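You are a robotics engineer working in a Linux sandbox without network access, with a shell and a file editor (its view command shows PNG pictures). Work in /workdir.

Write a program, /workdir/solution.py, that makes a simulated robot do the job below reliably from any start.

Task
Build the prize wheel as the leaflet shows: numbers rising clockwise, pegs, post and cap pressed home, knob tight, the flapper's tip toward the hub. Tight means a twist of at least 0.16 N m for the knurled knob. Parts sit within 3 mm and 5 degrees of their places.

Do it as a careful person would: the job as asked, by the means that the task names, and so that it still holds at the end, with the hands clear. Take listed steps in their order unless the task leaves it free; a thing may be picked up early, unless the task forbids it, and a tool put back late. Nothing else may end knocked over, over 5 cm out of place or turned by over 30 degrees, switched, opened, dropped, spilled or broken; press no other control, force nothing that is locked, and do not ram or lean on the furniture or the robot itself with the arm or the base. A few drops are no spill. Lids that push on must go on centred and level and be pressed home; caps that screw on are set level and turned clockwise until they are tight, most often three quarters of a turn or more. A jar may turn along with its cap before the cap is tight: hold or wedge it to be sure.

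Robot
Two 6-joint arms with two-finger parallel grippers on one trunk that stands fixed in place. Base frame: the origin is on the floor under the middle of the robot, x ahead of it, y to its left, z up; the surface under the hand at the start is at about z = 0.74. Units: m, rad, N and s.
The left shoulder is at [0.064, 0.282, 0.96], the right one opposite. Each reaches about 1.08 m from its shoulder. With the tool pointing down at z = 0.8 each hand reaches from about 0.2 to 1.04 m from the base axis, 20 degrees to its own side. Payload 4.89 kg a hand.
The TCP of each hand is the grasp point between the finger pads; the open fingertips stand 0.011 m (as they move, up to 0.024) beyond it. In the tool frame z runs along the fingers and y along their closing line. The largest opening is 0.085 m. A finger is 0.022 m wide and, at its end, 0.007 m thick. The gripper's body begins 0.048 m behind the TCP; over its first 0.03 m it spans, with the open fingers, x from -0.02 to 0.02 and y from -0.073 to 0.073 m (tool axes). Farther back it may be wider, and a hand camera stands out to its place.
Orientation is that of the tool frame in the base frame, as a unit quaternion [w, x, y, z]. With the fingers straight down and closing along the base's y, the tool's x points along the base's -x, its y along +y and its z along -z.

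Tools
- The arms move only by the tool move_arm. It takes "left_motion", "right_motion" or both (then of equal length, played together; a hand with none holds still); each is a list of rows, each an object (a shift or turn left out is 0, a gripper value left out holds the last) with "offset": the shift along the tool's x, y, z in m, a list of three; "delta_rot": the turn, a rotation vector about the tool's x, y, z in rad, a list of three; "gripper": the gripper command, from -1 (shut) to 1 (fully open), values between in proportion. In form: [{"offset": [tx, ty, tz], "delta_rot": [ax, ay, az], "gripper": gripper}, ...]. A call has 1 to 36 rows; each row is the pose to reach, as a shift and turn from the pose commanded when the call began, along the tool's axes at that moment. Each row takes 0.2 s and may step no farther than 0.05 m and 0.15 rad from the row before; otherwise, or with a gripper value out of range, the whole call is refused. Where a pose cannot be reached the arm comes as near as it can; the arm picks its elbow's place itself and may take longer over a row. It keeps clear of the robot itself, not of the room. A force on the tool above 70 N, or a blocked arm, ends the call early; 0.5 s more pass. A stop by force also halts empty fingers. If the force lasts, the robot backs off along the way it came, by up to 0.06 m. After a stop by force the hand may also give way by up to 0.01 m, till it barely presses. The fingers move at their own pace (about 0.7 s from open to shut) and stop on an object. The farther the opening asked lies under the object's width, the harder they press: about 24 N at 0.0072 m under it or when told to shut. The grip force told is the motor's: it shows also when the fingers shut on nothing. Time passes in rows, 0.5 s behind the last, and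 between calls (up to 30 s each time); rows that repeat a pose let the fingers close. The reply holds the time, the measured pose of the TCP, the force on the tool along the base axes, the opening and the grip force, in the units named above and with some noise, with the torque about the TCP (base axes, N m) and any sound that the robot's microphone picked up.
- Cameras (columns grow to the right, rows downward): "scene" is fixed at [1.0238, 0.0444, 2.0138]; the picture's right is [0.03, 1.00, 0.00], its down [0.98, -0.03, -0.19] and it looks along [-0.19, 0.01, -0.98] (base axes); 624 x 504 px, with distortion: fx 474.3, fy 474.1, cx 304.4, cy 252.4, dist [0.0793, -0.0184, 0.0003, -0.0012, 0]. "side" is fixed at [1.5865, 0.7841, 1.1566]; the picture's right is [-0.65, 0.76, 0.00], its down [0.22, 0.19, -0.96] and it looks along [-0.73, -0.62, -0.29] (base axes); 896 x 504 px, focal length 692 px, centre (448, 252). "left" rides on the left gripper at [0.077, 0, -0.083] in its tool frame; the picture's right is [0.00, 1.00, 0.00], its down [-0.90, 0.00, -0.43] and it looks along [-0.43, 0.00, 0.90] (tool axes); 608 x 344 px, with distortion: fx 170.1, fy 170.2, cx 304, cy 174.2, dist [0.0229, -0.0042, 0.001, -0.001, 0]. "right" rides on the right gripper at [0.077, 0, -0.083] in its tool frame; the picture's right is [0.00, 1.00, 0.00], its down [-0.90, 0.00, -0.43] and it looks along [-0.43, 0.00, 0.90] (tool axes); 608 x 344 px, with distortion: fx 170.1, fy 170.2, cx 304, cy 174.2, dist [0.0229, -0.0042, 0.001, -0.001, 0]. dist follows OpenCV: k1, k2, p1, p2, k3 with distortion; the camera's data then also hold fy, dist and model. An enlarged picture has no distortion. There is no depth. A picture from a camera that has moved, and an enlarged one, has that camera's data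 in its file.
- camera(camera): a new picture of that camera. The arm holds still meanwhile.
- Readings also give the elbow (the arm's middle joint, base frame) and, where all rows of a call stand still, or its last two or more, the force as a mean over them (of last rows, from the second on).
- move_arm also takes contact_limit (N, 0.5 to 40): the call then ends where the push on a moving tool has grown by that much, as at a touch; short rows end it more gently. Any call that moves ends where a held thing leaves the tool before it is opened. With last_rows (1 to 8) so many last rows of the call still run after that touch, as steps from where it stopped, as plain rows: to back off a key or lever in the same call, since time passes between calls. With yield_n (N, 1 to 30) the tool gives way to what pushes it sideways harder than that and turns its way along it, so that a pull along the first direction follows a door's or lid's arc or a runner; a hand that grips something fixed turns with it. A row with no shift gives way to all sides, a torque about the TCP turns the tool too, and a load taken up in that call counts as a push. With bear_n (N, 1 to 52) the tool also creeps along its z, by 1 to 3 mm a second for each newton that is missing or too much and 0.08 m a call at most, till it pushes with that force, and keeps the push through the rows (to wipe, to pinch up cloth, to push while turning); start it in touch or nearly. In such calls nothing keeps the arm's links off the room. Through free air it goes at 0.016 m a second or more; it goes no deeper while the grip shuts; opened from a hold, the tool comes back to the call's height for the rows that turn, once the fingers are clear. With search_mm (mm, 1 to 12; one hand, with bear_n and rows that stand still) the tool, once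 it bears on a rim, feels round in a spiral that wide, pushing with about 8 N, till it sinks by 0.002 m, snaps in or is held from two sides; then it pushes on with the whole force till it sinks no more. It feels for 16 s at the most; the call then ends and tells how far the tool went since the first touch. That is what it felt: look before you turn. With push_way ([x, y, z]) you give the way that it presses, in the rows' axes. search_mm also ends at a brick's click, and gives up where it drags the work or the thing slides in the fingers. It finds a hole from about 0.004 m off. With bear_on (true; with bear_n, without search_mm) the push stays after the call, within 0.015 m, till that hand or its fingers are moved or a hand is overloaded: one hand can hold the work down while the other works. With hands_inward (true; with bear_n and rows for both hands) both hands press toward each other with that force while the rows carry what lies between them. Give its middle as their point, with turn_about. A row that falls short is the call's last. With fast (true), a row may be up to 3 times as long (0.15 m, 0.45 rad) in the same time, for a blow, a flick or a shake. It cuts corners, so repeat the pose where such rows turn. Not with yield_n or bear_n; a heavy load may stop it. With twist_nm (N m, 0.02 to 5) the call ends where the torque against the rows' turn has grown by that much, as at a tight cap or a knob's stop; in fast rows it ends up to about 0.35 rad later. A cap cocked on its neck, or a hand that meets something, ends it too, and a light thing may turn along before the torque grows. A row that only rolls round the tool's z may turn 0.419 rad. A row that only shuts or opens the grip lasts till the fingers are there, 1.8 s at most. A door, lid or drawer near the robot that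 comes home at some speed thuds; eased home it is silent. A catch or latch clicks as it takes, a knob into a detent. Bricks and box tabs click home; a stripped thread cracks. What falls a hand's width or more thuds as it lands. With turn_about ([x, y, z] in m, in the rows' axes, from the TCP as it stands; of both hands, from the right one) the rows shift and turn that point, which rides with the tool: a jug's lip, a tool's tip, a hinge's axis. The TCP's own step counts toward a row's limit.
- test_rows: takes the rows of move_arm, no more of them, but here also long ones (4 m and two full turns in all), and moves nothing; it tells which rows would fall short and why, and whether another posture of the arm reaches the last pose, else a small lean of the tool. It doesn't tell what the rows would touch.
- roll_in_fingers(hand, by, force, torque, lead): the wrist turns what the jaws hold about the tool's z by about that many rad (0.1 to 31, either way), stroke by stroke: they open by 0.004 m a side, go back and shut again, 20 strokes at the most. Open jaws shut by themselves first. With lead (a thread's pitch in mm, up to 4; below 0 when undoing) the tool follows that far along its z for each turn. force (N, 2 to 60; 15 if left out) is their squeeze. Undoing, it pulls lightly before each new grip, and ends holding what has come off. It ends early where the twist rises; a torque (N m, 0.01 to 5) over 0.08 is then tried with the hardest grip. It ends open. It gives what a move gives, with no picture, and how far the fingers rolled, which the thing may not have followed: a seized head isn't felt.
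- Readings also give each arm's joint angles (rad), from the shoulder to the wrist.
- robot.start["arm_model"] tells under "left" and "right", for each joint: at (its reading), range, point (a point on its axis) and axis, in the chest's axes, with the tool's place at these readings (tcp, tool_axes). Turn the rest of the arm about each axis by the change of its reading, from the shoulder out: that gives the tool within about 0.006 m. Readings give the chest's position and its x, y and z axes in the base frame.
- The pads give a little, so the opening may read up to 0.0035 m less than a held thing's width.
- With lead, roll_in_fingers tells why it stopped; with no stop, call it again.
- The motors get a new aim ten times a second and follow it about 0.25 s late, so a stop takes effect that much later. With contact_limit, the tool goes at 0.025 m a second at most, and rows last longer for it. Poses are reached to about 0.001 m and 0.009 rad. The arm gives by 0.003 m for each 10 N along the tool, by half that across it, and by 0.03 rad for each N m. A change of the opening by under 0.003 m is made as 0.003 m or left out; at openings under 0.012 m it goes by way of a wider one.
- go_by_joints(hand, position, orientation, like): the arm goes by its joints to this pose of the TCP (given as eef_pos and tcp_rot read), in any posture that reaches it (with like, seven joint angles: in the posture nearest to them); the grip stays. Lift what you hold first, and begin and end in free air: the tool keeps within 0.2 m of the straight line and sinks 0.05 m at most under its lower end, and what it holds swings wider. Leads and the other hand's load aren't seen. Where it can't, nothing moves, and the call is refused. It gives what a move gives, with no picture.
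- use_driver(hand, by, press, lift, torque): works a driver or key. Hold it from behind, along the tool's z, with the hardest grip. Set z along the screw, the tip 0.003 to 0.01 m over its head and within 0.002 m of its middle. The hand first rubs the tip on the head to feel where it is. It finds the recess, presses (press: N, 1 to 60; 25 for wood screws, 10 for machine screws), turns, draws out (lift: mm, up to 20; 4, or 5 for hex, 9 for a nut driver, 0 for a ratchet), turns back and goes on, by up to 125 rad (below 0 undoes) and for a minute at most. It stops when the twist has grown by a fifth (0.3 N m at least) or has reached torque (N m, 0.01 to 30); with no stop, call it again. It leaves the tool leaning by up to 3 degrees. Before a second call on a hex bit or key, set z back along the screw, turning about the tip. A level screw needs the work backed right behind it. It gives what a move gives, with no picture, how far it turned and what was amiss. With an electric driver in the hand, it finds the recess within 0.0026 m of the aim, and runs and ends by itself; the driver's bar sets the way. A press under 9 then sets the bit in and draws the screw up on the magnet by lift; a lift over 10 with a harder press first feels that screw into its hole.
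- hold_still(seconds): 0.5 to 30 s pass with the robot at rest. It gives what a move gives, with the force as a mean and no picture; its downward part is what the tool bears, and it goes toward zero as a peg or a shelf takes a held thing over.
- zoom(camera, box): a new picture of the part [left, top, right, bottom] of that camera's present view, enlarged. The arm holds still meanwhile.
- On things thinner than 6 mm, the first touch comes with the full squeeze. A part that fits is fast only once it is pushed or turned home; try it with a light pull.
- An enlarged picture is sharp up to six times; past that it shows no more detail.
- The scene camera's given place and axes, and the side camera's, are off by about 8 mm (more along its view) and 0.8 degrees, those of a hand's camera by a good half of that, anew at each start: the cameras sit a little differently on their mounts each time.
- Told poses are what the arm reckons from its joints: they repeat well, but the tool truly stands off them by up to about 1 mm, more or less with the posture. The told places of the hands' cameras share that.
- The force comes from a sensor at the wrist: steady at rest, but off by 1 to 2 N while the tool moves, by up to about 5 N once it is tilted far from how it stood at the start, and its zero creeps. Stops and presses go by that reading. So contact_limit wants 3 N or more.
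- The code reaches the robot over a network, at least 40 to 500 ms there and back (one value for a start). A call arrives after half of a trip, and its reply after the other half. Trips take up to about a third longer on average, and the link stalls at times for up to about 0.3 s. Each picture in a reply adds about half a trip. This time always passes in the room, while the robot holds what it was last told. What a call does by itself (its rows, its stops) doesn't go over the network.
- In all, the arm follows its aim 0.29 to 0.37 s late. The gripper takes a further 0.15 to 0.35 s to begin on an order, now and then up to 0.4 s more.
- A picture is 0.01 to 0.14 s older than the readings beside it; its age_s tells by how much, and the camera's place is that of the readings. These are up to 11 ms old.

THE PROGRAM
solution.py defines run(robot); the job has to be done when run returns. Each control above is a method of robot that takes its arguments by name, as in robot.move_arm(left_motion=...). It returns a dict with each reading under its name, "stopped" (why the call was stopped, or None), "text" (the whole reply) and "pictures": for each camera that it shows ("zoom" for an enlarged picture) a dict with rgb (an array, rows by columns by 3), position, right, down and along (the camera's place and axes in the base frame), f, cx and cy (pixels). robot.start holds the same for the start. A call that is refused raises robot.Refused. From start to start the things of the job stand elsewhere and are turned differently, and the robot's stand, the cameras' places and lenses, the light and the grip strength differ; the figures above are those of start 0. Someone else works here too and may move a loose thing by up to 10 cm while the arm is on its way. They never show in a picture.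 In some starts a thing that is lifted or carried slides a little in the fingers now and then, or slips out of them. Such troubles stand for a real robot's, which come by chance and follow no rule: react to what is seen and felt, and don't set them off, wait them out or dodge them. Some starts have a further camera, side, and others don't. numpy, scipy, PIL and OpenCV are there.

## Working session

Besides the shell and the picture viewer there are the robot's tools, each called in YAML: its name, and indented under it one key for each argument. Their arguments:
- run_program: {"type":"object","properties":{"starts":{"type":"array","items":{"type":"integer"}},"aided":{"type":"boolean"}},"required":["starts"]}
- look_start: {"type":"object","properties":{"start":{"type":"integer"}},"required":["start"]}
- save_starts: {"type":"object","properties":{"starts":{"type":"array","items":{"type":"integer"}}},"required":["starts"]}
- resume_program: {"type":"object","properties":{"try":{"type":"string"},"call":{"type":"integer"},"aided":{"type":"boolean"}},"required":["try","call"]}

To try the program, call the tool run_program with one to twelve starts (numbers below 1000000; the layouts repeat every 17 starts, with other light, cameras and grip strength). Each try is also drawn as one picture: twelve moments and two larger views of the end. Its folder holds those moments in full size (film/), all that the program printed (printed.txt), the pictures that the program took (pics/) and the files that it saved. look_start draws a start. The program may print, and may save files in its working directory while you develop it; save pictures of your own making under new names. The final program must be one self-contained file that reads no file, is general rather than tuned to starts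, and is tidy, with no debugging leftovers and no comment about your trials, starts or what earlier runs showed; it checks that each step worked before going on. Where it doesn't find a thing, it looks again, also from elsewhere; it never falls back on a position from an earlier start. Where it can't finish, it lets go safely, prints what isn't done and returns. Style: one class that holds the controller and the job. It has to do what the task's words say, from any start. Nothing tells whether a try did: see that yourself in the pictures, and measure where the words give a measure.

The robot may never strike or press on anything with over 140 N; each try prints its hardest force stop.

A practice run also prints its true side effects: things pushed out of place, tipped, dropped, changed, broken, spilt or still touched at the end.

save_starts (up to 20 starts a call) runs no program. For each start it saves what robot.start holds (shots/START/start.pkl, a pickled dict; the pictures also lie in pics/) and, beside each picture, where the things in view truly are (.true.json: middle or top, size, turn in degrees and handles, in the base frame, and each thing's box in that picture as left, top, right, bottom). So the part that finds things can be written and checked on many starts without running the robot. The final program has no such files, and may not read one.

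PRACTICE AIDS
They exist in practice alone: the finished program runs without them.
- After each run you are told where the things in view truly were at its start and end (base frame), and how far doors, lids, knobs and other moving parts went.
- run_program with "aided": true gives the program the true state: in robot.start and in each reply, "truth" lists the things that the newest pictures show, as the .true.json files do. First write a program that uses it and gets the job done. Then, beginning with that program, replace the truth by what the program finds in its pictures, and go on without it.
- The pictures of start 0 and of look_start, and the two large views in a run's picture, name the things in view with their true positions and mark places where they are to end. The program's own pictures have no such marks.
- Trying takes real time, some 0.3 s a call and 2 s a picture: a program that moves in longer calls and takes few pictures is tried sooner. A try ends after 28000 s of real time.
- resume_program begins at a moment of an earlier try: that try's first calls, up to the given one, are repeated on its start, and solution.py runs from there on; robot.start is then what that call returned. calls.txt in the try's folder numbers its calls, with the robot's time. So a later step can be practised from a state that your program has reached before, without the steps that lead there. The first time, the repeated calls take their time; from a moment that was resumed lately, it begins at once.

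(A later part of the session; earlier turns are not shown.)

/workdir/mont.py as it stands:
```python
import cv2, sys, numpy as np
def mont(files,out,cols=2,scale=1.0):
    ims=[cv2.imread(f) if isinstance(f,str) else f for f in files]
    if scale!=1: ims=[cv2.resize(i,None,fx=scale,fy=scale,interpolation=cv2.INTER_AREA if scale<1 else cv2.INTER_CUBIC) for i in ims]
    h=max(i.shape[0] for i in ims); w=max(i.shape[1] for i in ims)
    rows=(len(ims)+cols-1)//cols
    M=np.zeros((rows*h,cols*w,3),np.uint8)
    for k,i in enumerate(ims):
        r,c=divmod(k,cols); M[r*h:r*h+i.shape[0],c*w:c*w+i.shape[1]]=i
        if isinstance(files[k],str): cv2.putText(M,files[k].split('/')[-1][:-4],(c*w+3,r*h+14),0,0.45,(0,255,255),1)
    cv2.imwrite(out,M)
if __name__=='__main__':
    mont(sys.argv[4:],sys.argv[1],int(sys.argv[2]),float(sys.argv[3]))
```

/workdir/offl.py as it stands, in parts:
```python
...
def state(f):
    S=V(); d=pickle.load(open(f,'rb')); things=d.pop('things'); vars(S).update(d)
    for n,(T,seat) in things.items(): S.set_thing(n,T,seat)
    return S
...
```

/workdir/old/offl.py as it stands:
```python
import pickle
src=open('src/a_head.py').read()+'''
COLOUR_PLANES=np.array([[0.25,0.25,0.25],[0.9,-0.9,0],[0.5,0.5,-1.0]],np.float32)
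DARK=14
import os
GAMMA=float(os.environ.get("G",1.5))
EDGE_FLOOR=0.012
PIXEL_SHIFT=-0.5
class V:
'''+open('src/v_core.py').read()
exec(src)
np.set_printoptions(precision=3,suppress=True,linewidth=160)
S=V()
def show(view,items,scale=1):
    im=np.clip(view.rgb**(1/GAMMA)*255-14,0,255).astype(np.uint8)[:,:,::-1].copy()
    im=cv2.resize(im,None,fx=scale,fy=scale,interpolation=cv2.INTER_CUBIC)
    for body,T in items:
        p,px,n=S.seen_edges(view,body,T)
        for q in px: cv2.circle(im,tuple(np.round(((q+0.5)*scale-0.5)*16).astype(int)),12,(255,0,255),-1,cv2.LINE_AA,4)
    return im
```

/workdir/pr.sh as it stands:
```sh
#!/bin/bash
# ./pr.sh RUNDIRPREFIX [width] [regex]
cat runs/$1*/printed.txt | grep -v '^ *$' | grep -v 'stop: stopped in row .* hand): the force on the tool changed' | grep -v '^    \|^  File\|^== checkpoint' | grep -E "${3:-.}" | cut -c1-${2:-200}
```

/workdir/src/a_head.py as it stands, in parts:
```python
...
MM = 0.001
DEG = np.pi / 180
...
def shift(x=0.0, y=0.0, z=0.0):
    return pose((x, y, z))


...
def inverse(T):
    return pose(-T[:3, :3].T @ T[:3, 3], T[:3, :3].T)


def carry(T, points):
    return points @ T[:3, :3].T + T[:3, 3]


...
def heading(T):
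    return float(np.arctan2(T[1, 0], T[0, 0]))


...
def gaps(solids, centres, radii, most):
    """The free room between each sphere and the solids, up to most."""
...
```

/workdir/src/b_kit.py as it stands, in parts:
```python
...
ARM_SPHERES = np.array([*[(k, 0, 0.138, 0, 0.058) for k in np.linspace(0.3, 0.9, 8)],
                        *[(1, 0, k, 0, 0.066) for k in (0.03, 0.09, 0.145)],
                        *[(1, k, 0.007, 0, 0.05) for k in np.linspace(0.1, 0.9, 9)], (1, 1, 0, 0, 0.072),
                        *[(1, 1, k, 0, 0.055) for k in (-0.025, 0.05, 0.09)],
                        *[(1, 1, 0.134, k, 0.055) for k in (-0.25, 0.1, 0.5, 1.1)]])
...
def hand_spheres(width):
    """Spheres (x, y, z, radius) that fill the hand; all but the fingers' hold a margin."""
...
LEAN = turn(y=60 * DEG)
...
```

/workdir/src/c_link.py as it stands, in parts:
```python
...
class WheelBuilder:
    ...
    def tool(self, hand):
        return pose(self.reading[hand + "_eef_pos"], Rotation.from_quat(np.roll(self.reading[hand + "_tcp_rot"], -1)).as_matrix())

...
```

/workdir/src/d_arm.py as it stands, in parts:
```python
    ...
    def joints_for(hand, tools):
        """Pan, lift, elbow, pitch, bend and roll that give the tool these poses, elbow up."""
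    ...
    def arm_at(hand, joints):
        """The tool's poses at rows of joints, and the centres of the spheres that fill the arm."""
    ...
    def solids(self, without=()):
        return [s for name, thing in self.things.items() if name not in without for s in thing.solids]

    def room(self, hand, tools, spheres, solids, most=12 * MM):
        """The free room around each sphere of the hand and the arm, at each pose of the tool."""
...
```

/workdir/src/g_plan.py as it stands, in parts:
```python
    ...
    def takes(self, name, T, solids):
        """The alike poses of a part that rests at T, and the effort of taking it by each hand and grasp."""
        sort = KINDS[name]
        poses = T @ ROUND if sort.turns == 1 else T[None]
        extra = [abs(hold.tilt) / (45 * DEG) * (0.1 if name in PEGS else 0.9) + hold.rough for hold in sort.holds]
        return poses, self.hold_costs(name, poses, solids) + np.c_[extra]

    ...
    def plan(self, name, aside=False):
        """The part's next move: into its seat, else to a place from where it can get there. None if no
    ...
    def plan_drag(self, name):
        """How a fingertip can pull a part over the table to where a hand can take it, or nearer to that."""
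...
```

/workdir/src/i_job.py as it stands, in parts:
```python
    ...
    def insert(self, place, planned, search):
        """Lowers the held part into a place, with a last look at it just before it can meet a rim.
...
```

```bash
cd /workdir; grep -v '^ *$' runs/027_start26/printed.txt | sed -n 18,30p | cut -c1-170; echo; ./pr.sh 027_start28 150 | grep -v 'calibrate\|adjust\|work \|locate' | awk '/^\[(4|5|6|7|8|9)[0-9] |^\[1[0-9][0-9] |^Setback|stop|^\[2[0-1][0-9] /' | grep -v 'inspect\|load\|grip' | head -48; ls runs/027_start26/film
```

```text
[54 93s] work base 0.9024 (839.6 -140.0 0.0 h90.1 t0.0)
== checkpoint 64 real 124
[64 93s] plan peg 1 right rough tilt 45 w10 cost 4.7 turn 0 [ 0.63 -0.36]
[67 110s] locate peg 1 0.9711 (1006.3 -137.6 4.8 h43.7 t90.0) v002
[69 113s] at grasp [ 0.29  0.09  7.65 -0.89 -3.77  1.2 ] [-0.2  0.2  0. ]
Setback: the fingers met something at the peg 1.
[73 122s] work base 0.888 (839.6 -140.0 -0.0 h90.1 t0.0)
== checkpoint 83 real 155
[83 122s] plan peg 1 right rough tilt 45 w10 cost 5.0 turn 0 [ 0.56 -0.63]
[86 138s] locate peg 1 0.9638 (1006.3 -137.7 4.8 h43.7 t90.0) v003
[88 141s] at grasp [ 0.39  0.64  6.75 -1.5  -5.82 -1.6 ] [ 0.  -0.5 -0.3]
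Setback: the fingers met something at the peg 1.
[92 150s] work base 0.8904 (839.6 -140.0 0.0 h90.1 t0.0)

[42 71s] plan bearing left  tilt -24 w48 cost 0.5 turn 0 
[46 94s] at grasp [-0.16  0.08 -0.19  2.79  1.72 -3.5 ] [-0.1  0.1 -0.2]
Setback: the fingers missed the bearing.
[62 107s] plan bearing left  tilt -24 w48 cost 0.5 turn 0 
[66 129s] at grasp [-0.07 -0.24 -0.14  2.37 -2.19 -1.54] [-0.2  0.7  0.4]
[73 144s] down bearing -0.1259 [0.  0.  2.2] [-0.21 -0.65 -0.13 -3.68 -3.14 -0.38]
[77 148s] plan knob right  tilt 45 w33 cost 4.7 turn 0 [ 0.67 -0.64]
[83 166s] at grasp [ 0.89  0.3   7.48 -1.2  -9.76 -1.92] [-0.7  0.1 -0.5]
Setback: the fingers met something at the knob.
Setback: the right hand fell short.
[98 178s] plan knob right  tilt 45 w33 cost 4.8 turn 0 [ 0.59 -0.64]
[103 203s] at grasp [ 1.53 -0.57  8.35 -7.32 -2.96  3.01] [-0.4  0.3 -0.1]
Setback: the fingers met something at the knob.
Setback: the right hand fell short.
[117 213s] plan knob right  tilt 45 w33 cost 6.1 turn 0 [ 0.67 -0.64]
[122 239s] at grasp [ 0.99 -1.84  5.33 -2.67 -5.54 -6.31] [-0.1 -0.1  0.4]
Setback: the fingers met something at the knob.
[136 249s] plan knob right  tilt 45 w33 cost 6.9 turn 0 [ 0.65 -0.4 ]
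[141 274s] at grasp [ 0.65 -1.02  4.07  4.17 -3.71 -7.66] [-0.5 -0.7  0. ]
Setback: the fingers met something at the knob.
[155 284s] plan knob right  tilt 45 w33 cost 6.7 turn 0 [ 0.67 -0.64]
[160 309s] at grasp [ 0.53 -0.48  3.38 -0.42  1.59 -0.4 ] [-0.4  0.6 -0.7]
Setback: the fingers met something at the knob.
[174 319s] plan knob right  tilt 45 w33 cost 5.8 turn 0 [ 0.65 -0.4 ]
[179 345s] at grasp [ 0.89 -0.87  3.24  4.47 -3.62 -3.35] [ 0.1 -0.4  0.1]
Setback: the fingers met something at the knob.
[193 354s] plan knob right  tilt 45 w33 cost 7.2 turn 0 [ 0.59 -0.64]
[198 379s] at grasp [ 0.08 -0.38  1.37  7.57 -0.88 -1.67] [-0.5  0.3 -0.4]
[203 393s] laid knob -0.4543
[205 397s] plan flapper left DRAG [-0.03  0.03] cost 6.8
[214 419s] plan wheel right  tilt 0 w38 cost 0.4 turn 0 
   stop: the twist at the wrist rose to the torque asked for
00_0s.png
01_39s.png
02_60s.png
03_92s.png
04_115s.png
05_143s.png
06_177s.png
07_208s.png
08_237s.png
09_283s.png
10_326s.png
11_384s.png
```

View /workdir/runs/027_start26/film.png

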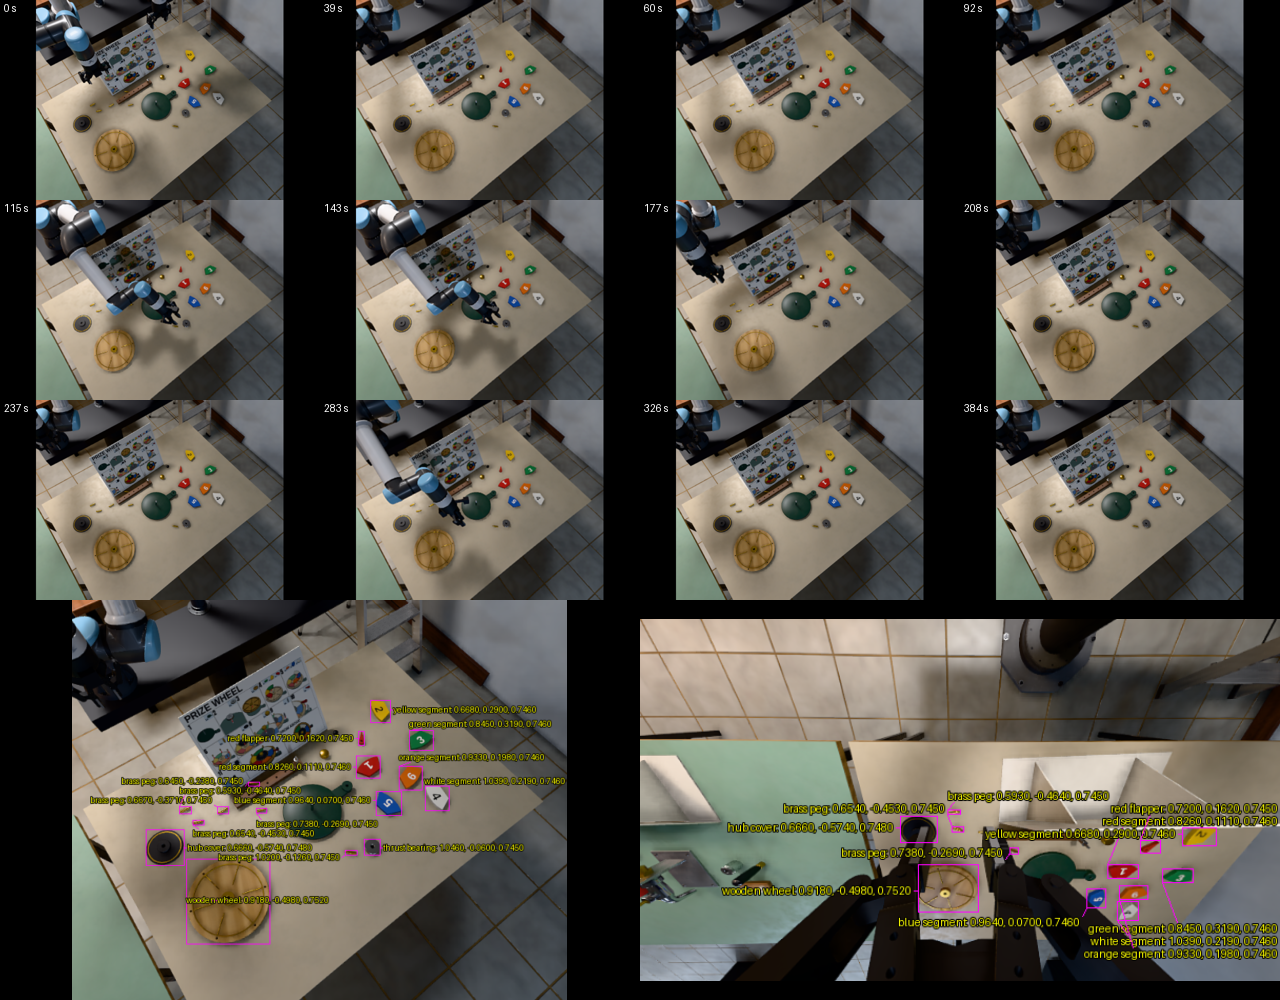

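```bash
cd /workdir; cat > view/g1.py <<'E'
import sys; sys.path.insert(0,'/workdir')
from offl import *
for run,st,names in (('027_start26','0064',['peg 1']),('027_start28','0077',['knob'])):
    S=state(f'runs/{run}/state{st}.pkl'); S.doubt=0
    L=S.things['leaflet'].T; print('leaflet',L[:3,3],heading(L@inverse(LEAN))/DEG, 'top edge',carry(L,np.array([(-297,y,0) for y in (-210,210)])*MM))
    m=S.plan(names[0],aside=True); tool=m.part@m.hold.tool
    print(m.hand,m.cost,tool[:3,3],S.joints_for(m.hand,tool))
    for dz in (0,8,30):
        t=(shift(z=dz*MM)@tool)[None]
        c=S.arm_at(m.hand,S.joints_for(m.hand,t))[1][0]
        r=gaps(S.things['leaflet'].solids,c,ARM_SPHERES[:,4],0.2)*1000
        k=r.argsort()[:3]; print(dz,k,r[k],c[k[0]],ARM_SPHERES[k[0]])
    rr=S.room(m.hand,tool[None],hand_spheres(m.hold.span+6*MM),S.solids(names),0.05)[0]*1000; print('hand+arm min',rr.argsort()[:4],len(hand_spheres(0)),np.sort(rr)[:4])
S=state('runs/027_start26/state0064.pkl'); S.doubt=0
print(S.things['bearing'].T[:3,3], S.takes('bearing',S.things['bearing'].T,S.solids(['bearing']))[1].min(), S.plan_drag('bearing').cost)
E
python3 view/g1.py; python3 - <<'E'
from PIL import Image
a=Image.open('/workdir/runs/027_start26/film/04_115s.png'); print(a.size); a.crop((0,30,420,370)).resize((1050,850),Image.LANCZOS).save('/workdir/view/m.png')
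E
```

```text
leaflet [ 0.609 -0.12   0.74 ] -0.06015314650898879 top edge [[ 0.461 -0.33   0.997]
 [ 0.461  0.09   0.997]]
right 4.669092063059356 [ 1.011 -0.13   0.765] [ 0.09   1.298  0.824 -0.741  1.283  2.841]
0 [10  9  8] [6.909 8.206 9.621] [ 0.455 -0.239  1.074] [1.    0.    0.145 0.    0.066]
8 [10  9  8] [11.763 13.06  14.476] [ 0.453 -0.239  1.08 ] [1.    0.    0.145 0.    0.066]
30 [10  9  8] [24.478 25.776 27.191] [ 0.449 -0.239  1.094] [1.    0.    0.145 0.    0.066]
hand+arm min [100  99  98  97] 90 [ 6.909  8.206  9.621 21.041]
leaflet [ 0.625 -0.118  0.74 ] 2.646862640038493 top edge [[ 0.486 -0.335  0.997]
 [ 0.467  0.085  0.997]]
right 4.682562686304954 [ 1.007 -0.093  0.768] [ 0.132  1.315  0.782 -0.746  1.298  2.858]
0 [11 12  8] [4.334 5.907 6.41 ] [ 0.5   -0.354  1.048] [1.    0.1   0.007 0.    0.05 ]
8 [12 11  8] [ 7.876  8.624 11.863] [ 0.533 -0.35   1.034] [1.    0.2   0.007 0.    0.05 ]
30 [12 11  8] [12.896 21.127 26.424] [ 0.529 -0.35   1.05 ] [1.    0.2   0.007 0.    0.05 ]
hand+arm min [101 102  98  99] 90 [4.334 5.907 6.41  6.617]
[ 1.046 -0.058  0.74 ] inf inf
(640, 400)
```

View /workdir/view/m.png

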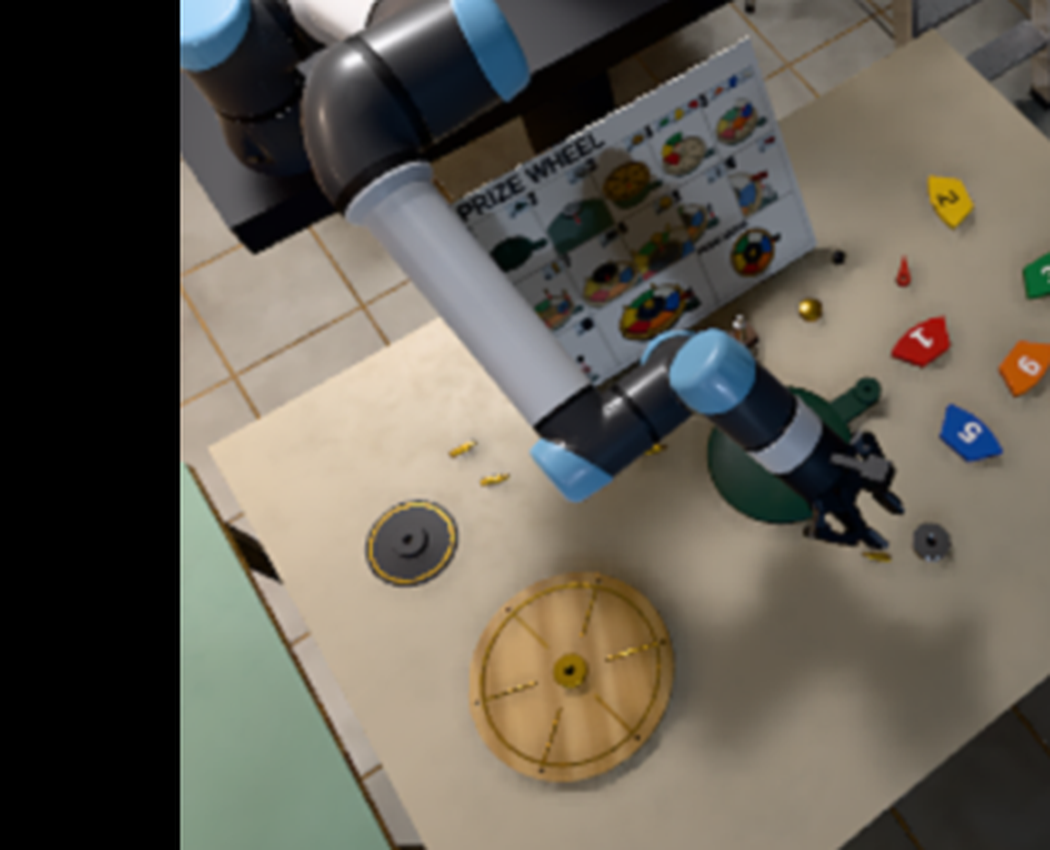

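```bash
cd /workdir; ls; wc -l src/*.py solution.py; cat src/a_head.py src/b_kit.py
```

```text
build.py
corr0.pkl
ed.py
mont.py
offl.py
old
pics
pr.sh
rel.pkl
runs
shots
solution.py
src
start0
survey
t_find.py
t_load.py
t_plan.py
t_truth.py
t_wheel.py
truth.pkl
view
   218 src/a_head.py
   188 src/b_kit.py
   140 src/c_link.py
   112 src/d_arm.py
   123 src/e_fit.py
   140 src/f_find.py
   169 src/g_plan.py
   302 src/h_eye.py
   322 src/i_job.py
    89 src/z_dev.py
  1803 solution.py
  3606 total
"""Builds the prize wheel of the leaflet with two arms.

The scene camera charts the table, and the hand cameras measure each part and its seat by fitting
known outlines to their pictures. A planner chooses hand, grasp and way. Each part is looked at in
the hand, felt into its seat and checked there before the next step begins.
"""
from types import SimpleNamespace as Record

import cv2
import numpy as np
from scipy.spatial import ConvexHull
from scipy.spatial.transform import Rotation

MM = 0.001
DEG = np.pi / 180
UP = np.array([0.0, 0.0, 1.0])
TABLE = 0.74
HANDS = ("left", "right")


# ---------------------------------------------------------------- rigid poses (4 x 4)

def pose(place=(0, 0, 0), axes=np.eye(3)):
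    T = np.eye(4)
    T[:3, :3], T[:3, 3] = axes, place
    return T


def shift(x=0.0, y=0.0, z=0.0):
    return pose((x, y, z))


def turn(x=0.0, y=0.0, z=0.0):
    return pose(axes=cv2.Rodrigues(np.array([x, y, z], float))[0])


def inverse(T):
    return pose(-T[:3, :3].T @ T[:3, 3], T[:3, :3].T)


def carry(T, points):
    return points @ T[:3, :3].T + T[:3, 3]


def rotvec(T):
    return Rotation.from_matrix(T[..., :3, :3]).as_rotvec()


def nudged(T, twist):
    """T shifted by twist[:3] and turned about its own origin by twist[3:], in outer axes."""
    return pose(T[:3, 3] + twist[:3], turn(*twist[3:])[:3, :3] @ T[:3, :3])


def twist_between(A, B):
    return np.r_[B[:3, 3] - A[:3, 3], rotvec(B @ inverse(A))]


def heading(T):
    return float(np.arctan2(T[1, 0], T[0, 0]))


def wrap(angle, period=2 * np.pi):
    return (angle + period / 2) % period - period / 2


def norm(v):
    return np.linalg.norm(v, axis=-1)


def unit(v):
    return v / np.maximum(norm(v), 1e-12)[..., None]


def polar(radius, angle):
    return np.stack([radius * np.cos(angle), radius * np.sin(angle)], -1)


def spins(count):
    return np.array([turn(z=2 * np.pi * k / count) for k in range(count)])


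def grid(*axes):
    return np.stack(np.meshgrid(*axes, indexing="ij"), -1).reshape(-1, len(axes)).astype(float)


def span(reach, step):
    return np.arange(-round(reach / step), round(reach / step) + 1) * step


# ---------------------------------------------------------------- shapes (measures in mm)
# A shape holds edge samples (point, tangent, the normals of the two faces, whether the edge
# shows also where it is no outline), the cones whose outline depends on the view, and convex
# solids.

BEVELS = unit(np.delete(grid(*[(-1, 0, 1)] * 3), 13, 0))


def solid(corners):
    normals = np.unique(np.vstack([ConvexHull(corners).equations[:, :3], BEVELS]).round(6), axis=0)
    return Record(corners=corners, normals=normals, offsets=(corners @ normals.T).max(0))


def placed(solids, T):
    return [Record(corners=carry(T, s.corners), normals=s.normals @ T[:3, :3].T,
                   offsets=s.offsets + s.normals @ T[:3, :3].T @ T[:3, 3]) for s in solids]


def shape(edges=(), cones=(), solids=()):
    return Record(edges=np.vstack([np.zeros((0, 13)), *edges]), cones=list(cones), solids=list(solids))


def joined(*shapes):
    return shape([s.edges for s in shapes], [c for s in shapes for c in s.cones],
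                 [b for s in shapes for b in s.solids])


def moved(body, T):
    """An upright shape, shifted and turned about the vertical."""
    vectors = [body.edges[:, k:k + 3] @ T[:3, :3].T for k in (3, 6, 9)]
    cones = [np.r_[carry(T, np.r_[c[:2], 0])[:2], c[2:] + (0, T[2, 3], 0, T[2, 3])] for c in body.cones]
    return shape([np.c_[carry(T, body.edges[:, :3]), *vectors, body.edges[:, 12]]], cones, placed(body.solids, T))


def circle(radius, z, at, below=(0, 1), above=(0, 1), crisp=True):
    count = 12 * int(np.clip(2 + radius // 5.3, 2, 14))
    out = np.c_[polar(1, np.arange(count) * 2 * np.pi / count), np.zeros(count)]
    faces = [out * n[0] + UP * n[1] for n in (below, above)]
    return np.c_[(out * radius + [*at, z]) * MM, np.cross(UP, out), *faces, np.full(count, crisp)]


def ring(radius, z, at=(0, 0)):
    """A hole's mouth or a painted line."""
    return shape([circle(radius, z, at)])


def lathe(profile, at=(0, 0), crisp=()):
    """A convex body of revolution; the profile lists (radius, z) from the bottom up."""
    profile = np.array(profile, float)
    steps = np.diff(profile, axis=0)
    normals = [(0, -1), *unit(np.c_[steps[:, 1], -steps[:, 0]]), (0, 1)]
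    edges = [circle(r, z, at, normals[k], normals[k + 1], k in crisp) for k, (r, z) in enumerate(profile)]
    cones = [np.r_[at, profile[k], profile[k + 1]] * MM for k in range(len(steps)) if steps[k, 1] > 0.9]
    rim = polar(1, np.arange(24) * np.pi / 12)
    widest = np.flatnonzero(profile[:, 0] == profile[:, 0].max())[-1]
    rings = (profile[widest, 0], profile[0, 1]), profile[widest], profile[-1]
    if profile[0, 0] < profile[widest, 0] - 0.1:
        rings = profile[0], *rings[1:]
    return shape(edges, cones, [solid(np.vstack([np.c_[rim * r + at, np.full(24, z)] for r, z in rings]) * MM)])


def prism(outline, low, high, spacing=2.0, crisp=True):
    """A convex, anticlockwise outline drawn up from low to high."""
    outline = np.array(outline, float)
    edges = []
    for a, b in zip(outline, np.roll(outline, -1, 0)):
        count = int(norm(b - a) / spacing + 0.77) or 1
        points = a + np.outer((np.arange(count) + 0.5) / count, b - a)
        along = np.r_[unit(b - a), 0]
        for z, face, shows in ((low, -UP, False), (high, UP, crisp)):
            rest = np.r_[along, np.cross(along, UP), face, shows]
            edges.append(np.c_[points * MM, np.full(count, z * MM), np.tile(rest, (count, 1))])
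    for before, a, b in zip(np.roll(outline, 1, 0), outline, np.roll(outline, -1, 0)):
        faces = [np.cross(np.r_[unit(d), 0], UP) for d in (a - before, b - a)]
        if faces[0] @ faces[1] < 0.9:
            edges += [np.r_[np.r_[a, z] * MM, UP, *faces, 0] for z in np.linspace(low, high, 6)[1:-1]]
    corners = [np.r_[p, z] for p in outline for z in (low, high)]
    return shape(edges, solids=[solid(np.array(corners) * MM)])


def block(x, y, z, spacing=2.0, crisp=True):
    return prism([(x[0], y[0]), (x[1], y[0]), (x[1], y[1]), (x[0], y[1])], *z, spacing, crisp)


def hidden(solids, points, eye, margin=0.3 * MM):
    """Which points have one of the solids between them and the eye."""
    out = np.zeros(len(points), bool)
    rays = eye - points
    for s in solids:
        beyond = s.normals @ eye > s.offsets - margin
        room = s.offsets - margin - points @ s.normals.T
        near = np.flatnonzero(~(room[:, beyond] < 0).any(1))
        rate = rays[near] @ s.normals.T
        t = room[near] / np.where(np.abs(rate) < 1e-12, 1e-12, rate)
        out[near] |= np.where(rate < 0, t, 0).max(1) < np.where(rate >= 0, t, 1).min(1)
    return out


def gaps(solids, centres, radii, most):
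    """The free room between each sphere and the solids, up to most."""
    out = np.full(len(centres), most)
    low, high = ((centres + sign * (radii + most)[:, None]).T.copy() for sign in (-1, 1))
    for s in solids:
        near = np.flatnonzero(low[2] < s.corners[:, 2].max())
        for k in (0, 1):
            near = near[(low[k, near] < s.corners[:, k].max()) & (high[k, near] > s.corners[:, k].min())]
        out[near] = np.minimum(out[near], (centres[near] @ s.normals.T - s.offsets).max(1) - radii[near])
    return out


def outline_of(body, eye):
    """Points and tangents of the edges that a shape shows to an eye in its frame."""
    e = body.edges
    first, second = (((eye - e[:, :3]) * e[:, k:k + 3]).sum(1) > 0 for k in (6, 9))
    rows = [e[(first != second) | (first & (e[:, 12] > 0)), :6]]
    for x, y, r0, z0, r1, z1 in body.cones:
        away = eye[:2] - (x, y)
        cosine = (r0 + (r1 - r0) / (z1 - z0) * (eye[2] - z0)) / max(norm(away), 1e-9)
        if abs(cosine) < 1:
            count = int((z1 - z0) / (1.3 * MM)) + 1
            for angle in np.arctan2(away[1], away[0]) + np.array([-1, 1]) * np.arccos(cosine):
                a, b = (np.r_[polar(r, angle) + (x, y), z] for r, z in ((r0, z0), (r1, z1)))
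                points = a + np.outer((np.arange(count) + 0.5) / count, b - a)
                rows.append(np.c_[points, np.tile(unit(b - a), (count, 1))])
    rows = np.vstack(rows)
    rows = rows[~hidden(body.solids, rows[:, :3], eye)]
    return rows[:, :3], rows[:, 3:]


# ---------------------------------------------------------------- the robot

MIRROR = dict(left=np.array([1, -1, 1]), right=np.ones(3))  # the left arm is the right one's mirror image
SHOULDER = np.array([0.06, -0.42, 0.96])
UPPER_ARM, FOREARM, WRIST_ASIDE, WRIST_LINK, HAND_LENGTH = 0.425, 0.392, 0.134, 0.1, 0.242
JOINT_LIMITS = np.array([(-1.6, 1.6), (-0.7, 1.85), (0.22, 2.6), (-1.25, 1.25), (0.4, 2.74), (-3.0, 3.0)]).T
DOWN = pose(axes=np.diag([-1.0, 1.0, -1.0]))
PARKED = {hand: shift(*MIRROR[hand] * (0.42, -0.45, 1.12)) @ DOWN for hand in HANDS}
# Spheres along upper arm, elbow, forearm and wrist: shares of the two long limbs, the offset to the
# inner side, the share of the wrist's link, and the radius with a margin.
ARM_SPHERES = np.array([*[(k, 0, 0.138, 0, 0.058) for k in np.linspace(0.3, 0.9, 8)],
                        *[(1, 0, k, 0, 0.066) for k in (0.03, 0.09, 0.145)],
                        *[(1, k, 0.007, 0, 0.05) for k in np.linspace(0.1, 0.9, 9)], (1, 1, 0, 0, 0.072),
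                        *[(1, 1, k, 0, 0.055) for k in (-0.025, 0.05, 0.09)],
                        *[(1, 1, 0.134, k, 0.055) for k in (-0.25, 0.1, 0.5, 1.1)]])
HOVER, CLOSE, WAY_ROOM = 50 * MM, 14 * MM, 20 * MM
TURN_COST, STAGE_COST, DRAG_COST, GRAZE_COST = 1.0, 2.5, 5.0, 6.0
ROW_SHIFT, ROW_TURN = 40 * MM, 0.12
GIVE = np.array([0.15, 0.15, 0.3]) * MM  # of the arm, for each newton
OPEN, PAD_HALF = 85.2 * MM, 11 * MM
GROUND = placed(block((-2000, 2000), (-2000, 2000), (-99, 0), 999).solids, shift(z=TABLE))
HAND = block((-22, 22), (-75, 75), (-85, 25)).solids + block((-60, 100), (-50, 50), (-300, -80)).solids


def fingertip(width):
    """How far the fingers reach beyond the TCP at this opening."""
    return (np.sqrt(57.15 ** 2 - (width / MM / 2 - 6.3) ** 2) - 33.3) * MM


def hand_spheres(width):
    """Spheres (x, y, z, radius) that fill the hand; all but the fingers' hold a margin."""
    y, tip = width / MM / 2, fingertip(width) / MM
    side = [(x, y + 3.3, tip - 3.3 - back, 3.3) for x in (-7.7, -2.6, 2.6, 7.7) for back in (0, 5, 10, 16, 23, 30)]
    side += [(x, y + 8.3, tip - back, 5) for x in (-2.5, 2.5) for back in (11, 18, 26, 34)]
    side += [(x, y + out, tip - back, 12) for x in (-6, 6) for out, back in ((9, 47), (23, 54))]
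    side += [(0, y / 2 + 16, tip - 65, 24), (0, y / 2 + 30, tip - 72, 24), (0, 50, -80, 28), (0, 14, -70, 25),
             (-38, 14, -102, 27), (83, 14, -101, 26)]
    middle = [(55, 0, -112, 24), (0, 0, -112, 48), *[(0, 0, -back, 50) for back in (150, 190, 230, 270)]]
    return np.vstack([side, np.array(side) * (1, -1, 1, 1), middle]) * MM


def fingers(width):
    """Solids around the fingers, which hide things from the hand's camera."""
    y, tip = width / MM / 2, fingertip(width) / MM
    parts = ((12, [(y - 0.8, tip + 1), (y + 8, tip + 1), (y + 15, tip - 6), (y + 15, tip - 40), (y - 0.8, tip - 40)]),
             (21, [(y - 3, tip - 36), (y + 30, tip - 40), (76, -70), (0, -70), (0, -47)]))
    return [solid(np.array([(x, side * y, z) for x in (-half, half) for y, z in outline]) * MM)
            for side in (-1, 1) for half, outline in parts]


# ---------------------------------------------------------------- the kit (measures in mm)

SOCKET, PEG_CIRCLE, SEGMENT_CIRCLE, POST_IN_RACK = 142, 109.4, 73, 112
HOLES = polar(PEG_CIRCLE, np.arange(6) * 60 * DEG)

BASE = joined(lathe([(94, 0), (95, 1), (95, 10), (94.4, 11.4), (93, 12)]),
              block((80, 130), (-17.4, 17.4), (0, 12.3), crisp=False),
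              lathe([(18, 0), (18, 21), (17, 22)], (SOCKET, 0)), ring(4.3, 22, (SOCKET, 0)),
              shape(solids=lathe([(92, 12), (30, 22)]).solids),
              lathe([(5, 22), (5, 72)]), lathe([(4.2, 72), (4.2, 82.5), (3, 84)]))
BEARING = joined(lathe([(23.4, 0), (24, 0.6), (24, 9.2), (23.2, 10)]), ring(23.2, 10), ring(6.7, 10))
WHEEL = joined(lathe([(118, 0), (118, 12)], crisp=(1,)), lathe([(19, 12), (19, 23.2), (18.2, 24)]),
               ring(5.8, 24))
MOUTHS = joined(*[ring(3.1, 12, at) for at in HOLES])
RIBS = shape([moved(block((42, 98), (-1.4, 1.4), (12, 14.5), 3.0, False), spin).edges for spin in spins(6)])
SEGMENT = prism(np.vstack([polar(98.5, np.linspace(-28.8, 28.8, 13) * DEG), [(45.8, 24), (45.8, -24)]])
                - (SEGMENT_CIRCLE, 0), 0, 11.4)
PEG = joined(lathe([(1.8, 0), (3, 1.5), (3, 10)]), lathe([(5, 10), (5, 34.3), (3.7, 36)]))
COVER = joined(lathe([(55, 0), (55, 4.2), (54.4, 4.8)]), ring(47, 4.8), ring(50, 4.8),
               lathe([(19.8, 4.8), (19.8, 15.2), (19, 16)]), ring(5.8, 16))
KNOB = lathe([(15.3, 0), (16.3, 1), (16.3, 11.5), (14.4, 14.7), (7.2, 17)])
POST = joined(lathe([(2.8, -12), (4, -10.5), (4, 0)]), lathe([(8, 0), (8, 35)], crisp=(1,)),
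              lathe([(3.5, 35), (3.5, 51), (2.2, 53)]))
FLAPPER = joined(lathe([(9.8, 0), (10.5, 0.8), (10.5, 9.3), (9.8, 10)]), ring(3.9, 10),
                 prism([(5, -8.3), (39.6, -1), (39.6, 1), (5, 8.3)], 0, 10, 1.3, False))
CAP = lathe([(8.6, 0), (9, 0.5), (9, 12), (6.5, 14.4), (3, 15.8)])
RACK = block((-133, 133), (-15, 15), (0, 15))
LEAN = turn(y=60 * DEG)
LEAFLET = joined(block((-297, 0), (-210, 210), (-2, 0), 5.0), shape(solids=placed([solid(np.array(
    [(x, y, z) for x, z in ((-3, 0), (-151, 255), (-240, 0)) for y in (-205, 205)]) * MM)], inverse(LEAN))))

# Brightness, red over green and green over blue, as log ratios to the bare table: middle and spread.
COLOURS = dict(
    red=((-0.95, 1.35, 0.1), (0.7, 0.65, 0.45)), yellow=((-0.42, 0.14, 1.65), (0.35, 0.15, 0.65)),
    green=((-0.86, -1.45, 0.4), (0.45, 0.65, 0.3)), white=((0.33, -0.05, -0.1), (0.2, 0.07, 0.08)),
    blue=((-0.7, -1.15, -0.77), (0.45, 0.55, 0.35)), orange=((-0.6, 0.6, 1.25), (0.45, 0.2, 0.7)),
    wood=((-0.3, 0.165, 0.45), (0.6, 0.1, 0.3)), brass=((-0.7, 0.16, 1.05), (1.2, 0.2, 0.72)),
    steel=((-0.45, -0.13, -0.19), (1.1, 0.11, 0.12)), black=((-1.35, -0.07, -0.15), (0.8, 0.28, 0.38)),
    enamel=((-1.05, -0.58, 0.0), (0.75, 0.48, 0.22)), teak=((-0.7, 0.22, 0.13), (0.9, 0.14, 0.22)),
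    rubber=((-1.4, -0.19, -0.29), (0.85, 0.22, 0.24)))


def grasps(width, low, angles=(0,), tilts=(0, 12, 24, 35, 45), at=(0, 0), askew=0):
    """Tool poses over a resting part. The closing line is level, at one of the angles to the part's
    y; the tool leans about it by a tilt, either way, and the pads end low above the part's foot.
    Fingers that come askew need a wider span and turn the part square as they close."""
    tip, out = fingertip(width * MM), []
    for angle, tilt in grid(angles, np.union1d(tilts, np.negative(tilts))) * DEG:
        tool = turn(z=angle) @ DOWN @ turn(y=tilt)
        touch = carry(tool, np.array([-8 * MM * np.clip(tilt / (15 * DEG), -1, 1), 0, tip - 3 * MM]))
        lowest = carry(tool, np.array([(side * PAD_HALF, 0, tip) for side in (-1, 1)]))[:, 2].min()
        there, tool = shift(*np.array(at) * MM), shift(*-touch[:2], low * MM - lowest) @ tool
        out.append(Record(tool=there @ turn(z=askew * DEG) @ tool, square=there @ tool, width=width * MM, tilt=tilt,
                          span=width * MM + 2 * PAD_HALF * abs(askew) * DEG, rough=False))
    return out


def kind(body, colour, turns=1, holds=(), rough=(), rest=np.eye(4)):
    """A sort of thing. It rests on the table in the pose rest, and turns headings tell it apart.
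    The rough grasps only serve to get it out of a tight place."""
    corners = np.vstack([s.corners for s in body.solids])
    holds = [Record(**{**vars(hold), "tool": inverse(rest) @ hold.tool, "square": inverse(rest) @ hold.square, "rough": k > 0})
             for k, some in enumerate((holds, rough)) for hold in some]
    return Record(body=body, colour=colour, turns=turns, holds=holds, rest=rest, corners=corners,
                  radius=norm(carry(rest, corners)[:, :2]).max())


PEG_HOLDS = grasps(10, 0.8, (0, 180), (0, 15, 25, 35, 45), (9, 0)) + grasps(10, 0.8, (0, 180), (0, 20), (-2, 0)) \
    + [hold for y in (-7, 0, 7) for hold in grasps(36, 1, (90, 270), (0,), (-2, y))] \
    + grasps(36, 0.8, (90, 270), (20, 40), (-2, 0))
PEG_ROUGH = [hold for x in (-3, 4, 11) for askew in (-32, -16, 16, 32)
             for hold in grasps(10, 0.8, (0, 180), (0, 15, 30, 45), (x, 0), askew)] \
    + [hold for x in (-12, 18) for askew in (-20, 0, 20) for hold in grasps(10, 0.8, (0, 180), (0,), (x, 0), askew)]
SEGMENTS = [f"segment {k + 1}" for k in range(6)]
PEGS = [f"peg {k + 1}" for k in range(6)]
KINDS = dict(
    base=kind(BASE, "enamel", 24),
    wheel=kind(WHEEL, "wood", 1, grasps(38, 14)),
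    rack=kind(RACK, "teak", 72),
    leaflet=kind(LEAFLET, None, 120, rest=LEAN),
    cover=kind(COVER, "black", 1, grasps(39.6, 6.8)),
    **{name: kind(SEGMENT, colour, 36, grasps(52.7, 5.5, (90, 270), at=(-0.9, 0)))
       for name, colour in zip(SEGMENTS, ("red", "yellow", "green", "white", "blue", "orange"))},
    post=kind(POST, "steel", 1, grasps(16, 12, tilts=(0, 12, 24))),
    bearing=kind(BEARING, "steel", 1, grasps(48, 1.8)),
    knob=kind(KNOB, "brass", 1, grasps(32.6, 3.5)),
    flapper=kind(FLAPPER, "red", 24, grasps(21, 1.8, (0, 180))),
    cap=kind(CAP, "rubber", 1, grasps(18, 2.5)),
    **dict.fromkeys(PEGS, kind(PEG, "brass", 24, PEG_HOLDS, PEG_ROUGH,
                               shift(z=5 * MM) @ turn(y=90 * DEG) @ shift(z=-20 * MM))))

# Where each part belongs: on which thing, and the poses in its frame that would do.
ROUND = spins(24)
SEATS = dict(
    bearing=("base", shift(z=22 * MM) @ ROUND),
    wheel=("base", shift(z=32 * MM) @ ROUND),
    cover=("base", shift(z=56 * MM) @ ROUND),
    knob=("base", shift(z=72 * MM) @ ROUND),
    post=("base", shift(SOCKET * MM, 0, 21.5 * MM) @ ROUND),
    flapper=("post", np.array([shift(z=35 * MM) @ turn(z=np.pi)])),
    cap=("post", shift(z=45 * MM) @ ROUND),
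    **dict.fromkeys(SEGMENTS, ("wheel", turn(z=30 * DEG) @ spins(6) @ shift(SEGMENT_CIRCLE * MM, 0, 12 * MM))),
    **dict.fromkeys(PEGS, ("wheel", np.vstack([shift(*at * MM, 2 * MM) @ ROUND for at in HOLES]))))
# Heights over each part's seat: where it first meets a rim, under which it has gone in, to which the hand
# lowers it at most, and under which a pushing fingertip shows it to be home, if it is pressed or screwed there.
FITTINGS = {name: Record(entry=entry * MM, within=within * MM, lowest=lowest * MM, home=home and home * MM)
            for names, entry, within, lowest, home in (
                (["bearing"], 62, 4, -8, None), (["wheel"], 52, 4, -8, None), (SEGMENTS, 4, 2.2, -8, None),
                (PEGS, 10, 6.3, -8, -2.8), (["cover"], 28, 4, -8, None), (["knob"], 12, 10.8, -8, 6),
                (["post"], 12, 6, -8, -1.5), (["flapper"], 18, 5, -8, None), (["cap"], 8, 5, 3, -1.5)) for name in names}
THREAD_LEAD, TIGHT, WHEEL_PLAY = 1.25, 0.24, 0.7 * MM
# The pushes that a part gets till it is home: the force, and the reach of a wiggle that frees it if it is cocked.
WIGGLE = polar(np.sin(np.arange(30) * 36 * DEG), np.arange(30) * 6 * DEG)
PUSHES = [(12, 0), (20, 0), (24, 1.2 * MM), (30, 1.7 * MM), (36, 2 * MM)]
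# Grasps for turning the things that are fitted, each with the alike poses that it may be taken in.
HANDLES = {name: Record(width=holds[0].width, tools=np.vstack([poses @ hold.tool for hold in holds])) for name, poses, holds in (
    ("hub", ROUND, grasps(38, 18, tilts=(0,))), ("peg", spins(6), grasps(10, 26, (0, 180), (0,), (PEG_CIRCLE, 0))),
    ("knob", ROUND, grasps(32.6, 5.5, tilts=(0,))), ("flapper", spins(2), grasps(21, 1.8, tilts=(0, 12))))}
# How a part may have moved between the pads, in the tool's axes: how unlikely that is, the twists
# to try, and the likely rest of the twist.
SLIPS = [(doubt, twists, np.c_[[x * MM, 0.5 * MM, z * MM, 0.003, swing, 0.02]]) for doubt, twists, x, z, swing in (
    (0.0, np.outer(span(2.1 * MM, 0.7 * MM), (0.78, 0, 0.62, 0, 0, 0)), 0.5, 0.2, 0.003),
    (0.03, grid(span(10 * MM, 0.7 * MM), *[[0]] * 5), 2, 0.2, 0.003),
    (0.06, grid([0], [0], span(10 * MM, 0.7 * MM), [0], [0], [0]), 0.2, 2, 0.003),
    (0.18, grid(span(10 * MM, 1 * MM), [0], span(9 * MM, 1.5 * MM), [0], span(0.24, 0.06), [0]), 2, 2, 0.05))]
STEPS = [["bearing"], ["wheel"], *[[name] for name in SEGMENTS], PEGS, ["cover"], ["knob"], ["post"], ["flapper"], ["cap"]]
MOST_SETBACKS, MOST_MOVES = 10, 40  # for one part
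SKIRT = lathe([(118, -32), (118, 0)]).solids + lathe([(103, 12), (103, 16)]).solids
BUILT = lathe([(121, 0), (121, 46)]).solids + lathe([(116, 46), (116, 72)]).solids

# ---------------------------------------------------------------- pictures

COLOUR_PLANES = np.array([[0.25, 0.25, 0.25], [0.9, -0.9, 0], [0.5, 0.5, -1.0]], np.float32)
TONE_PLANES = np.array([[1 / 3, 1 / 3, 1 / 3], [1, -1, 0], [0, 1, -1]], np.float32)
DARK, GAMMA, EDGE_FLOOR, PIXEL_SHIFT = 14, 1.5, 0.012, -0.5
CELL, CHART_CORNER, CHART_SIZE, CHART_LEVEL = 2 * MM, np.array([0.1, -0.85]), (600, 850), TABLE + 9 * MM
```

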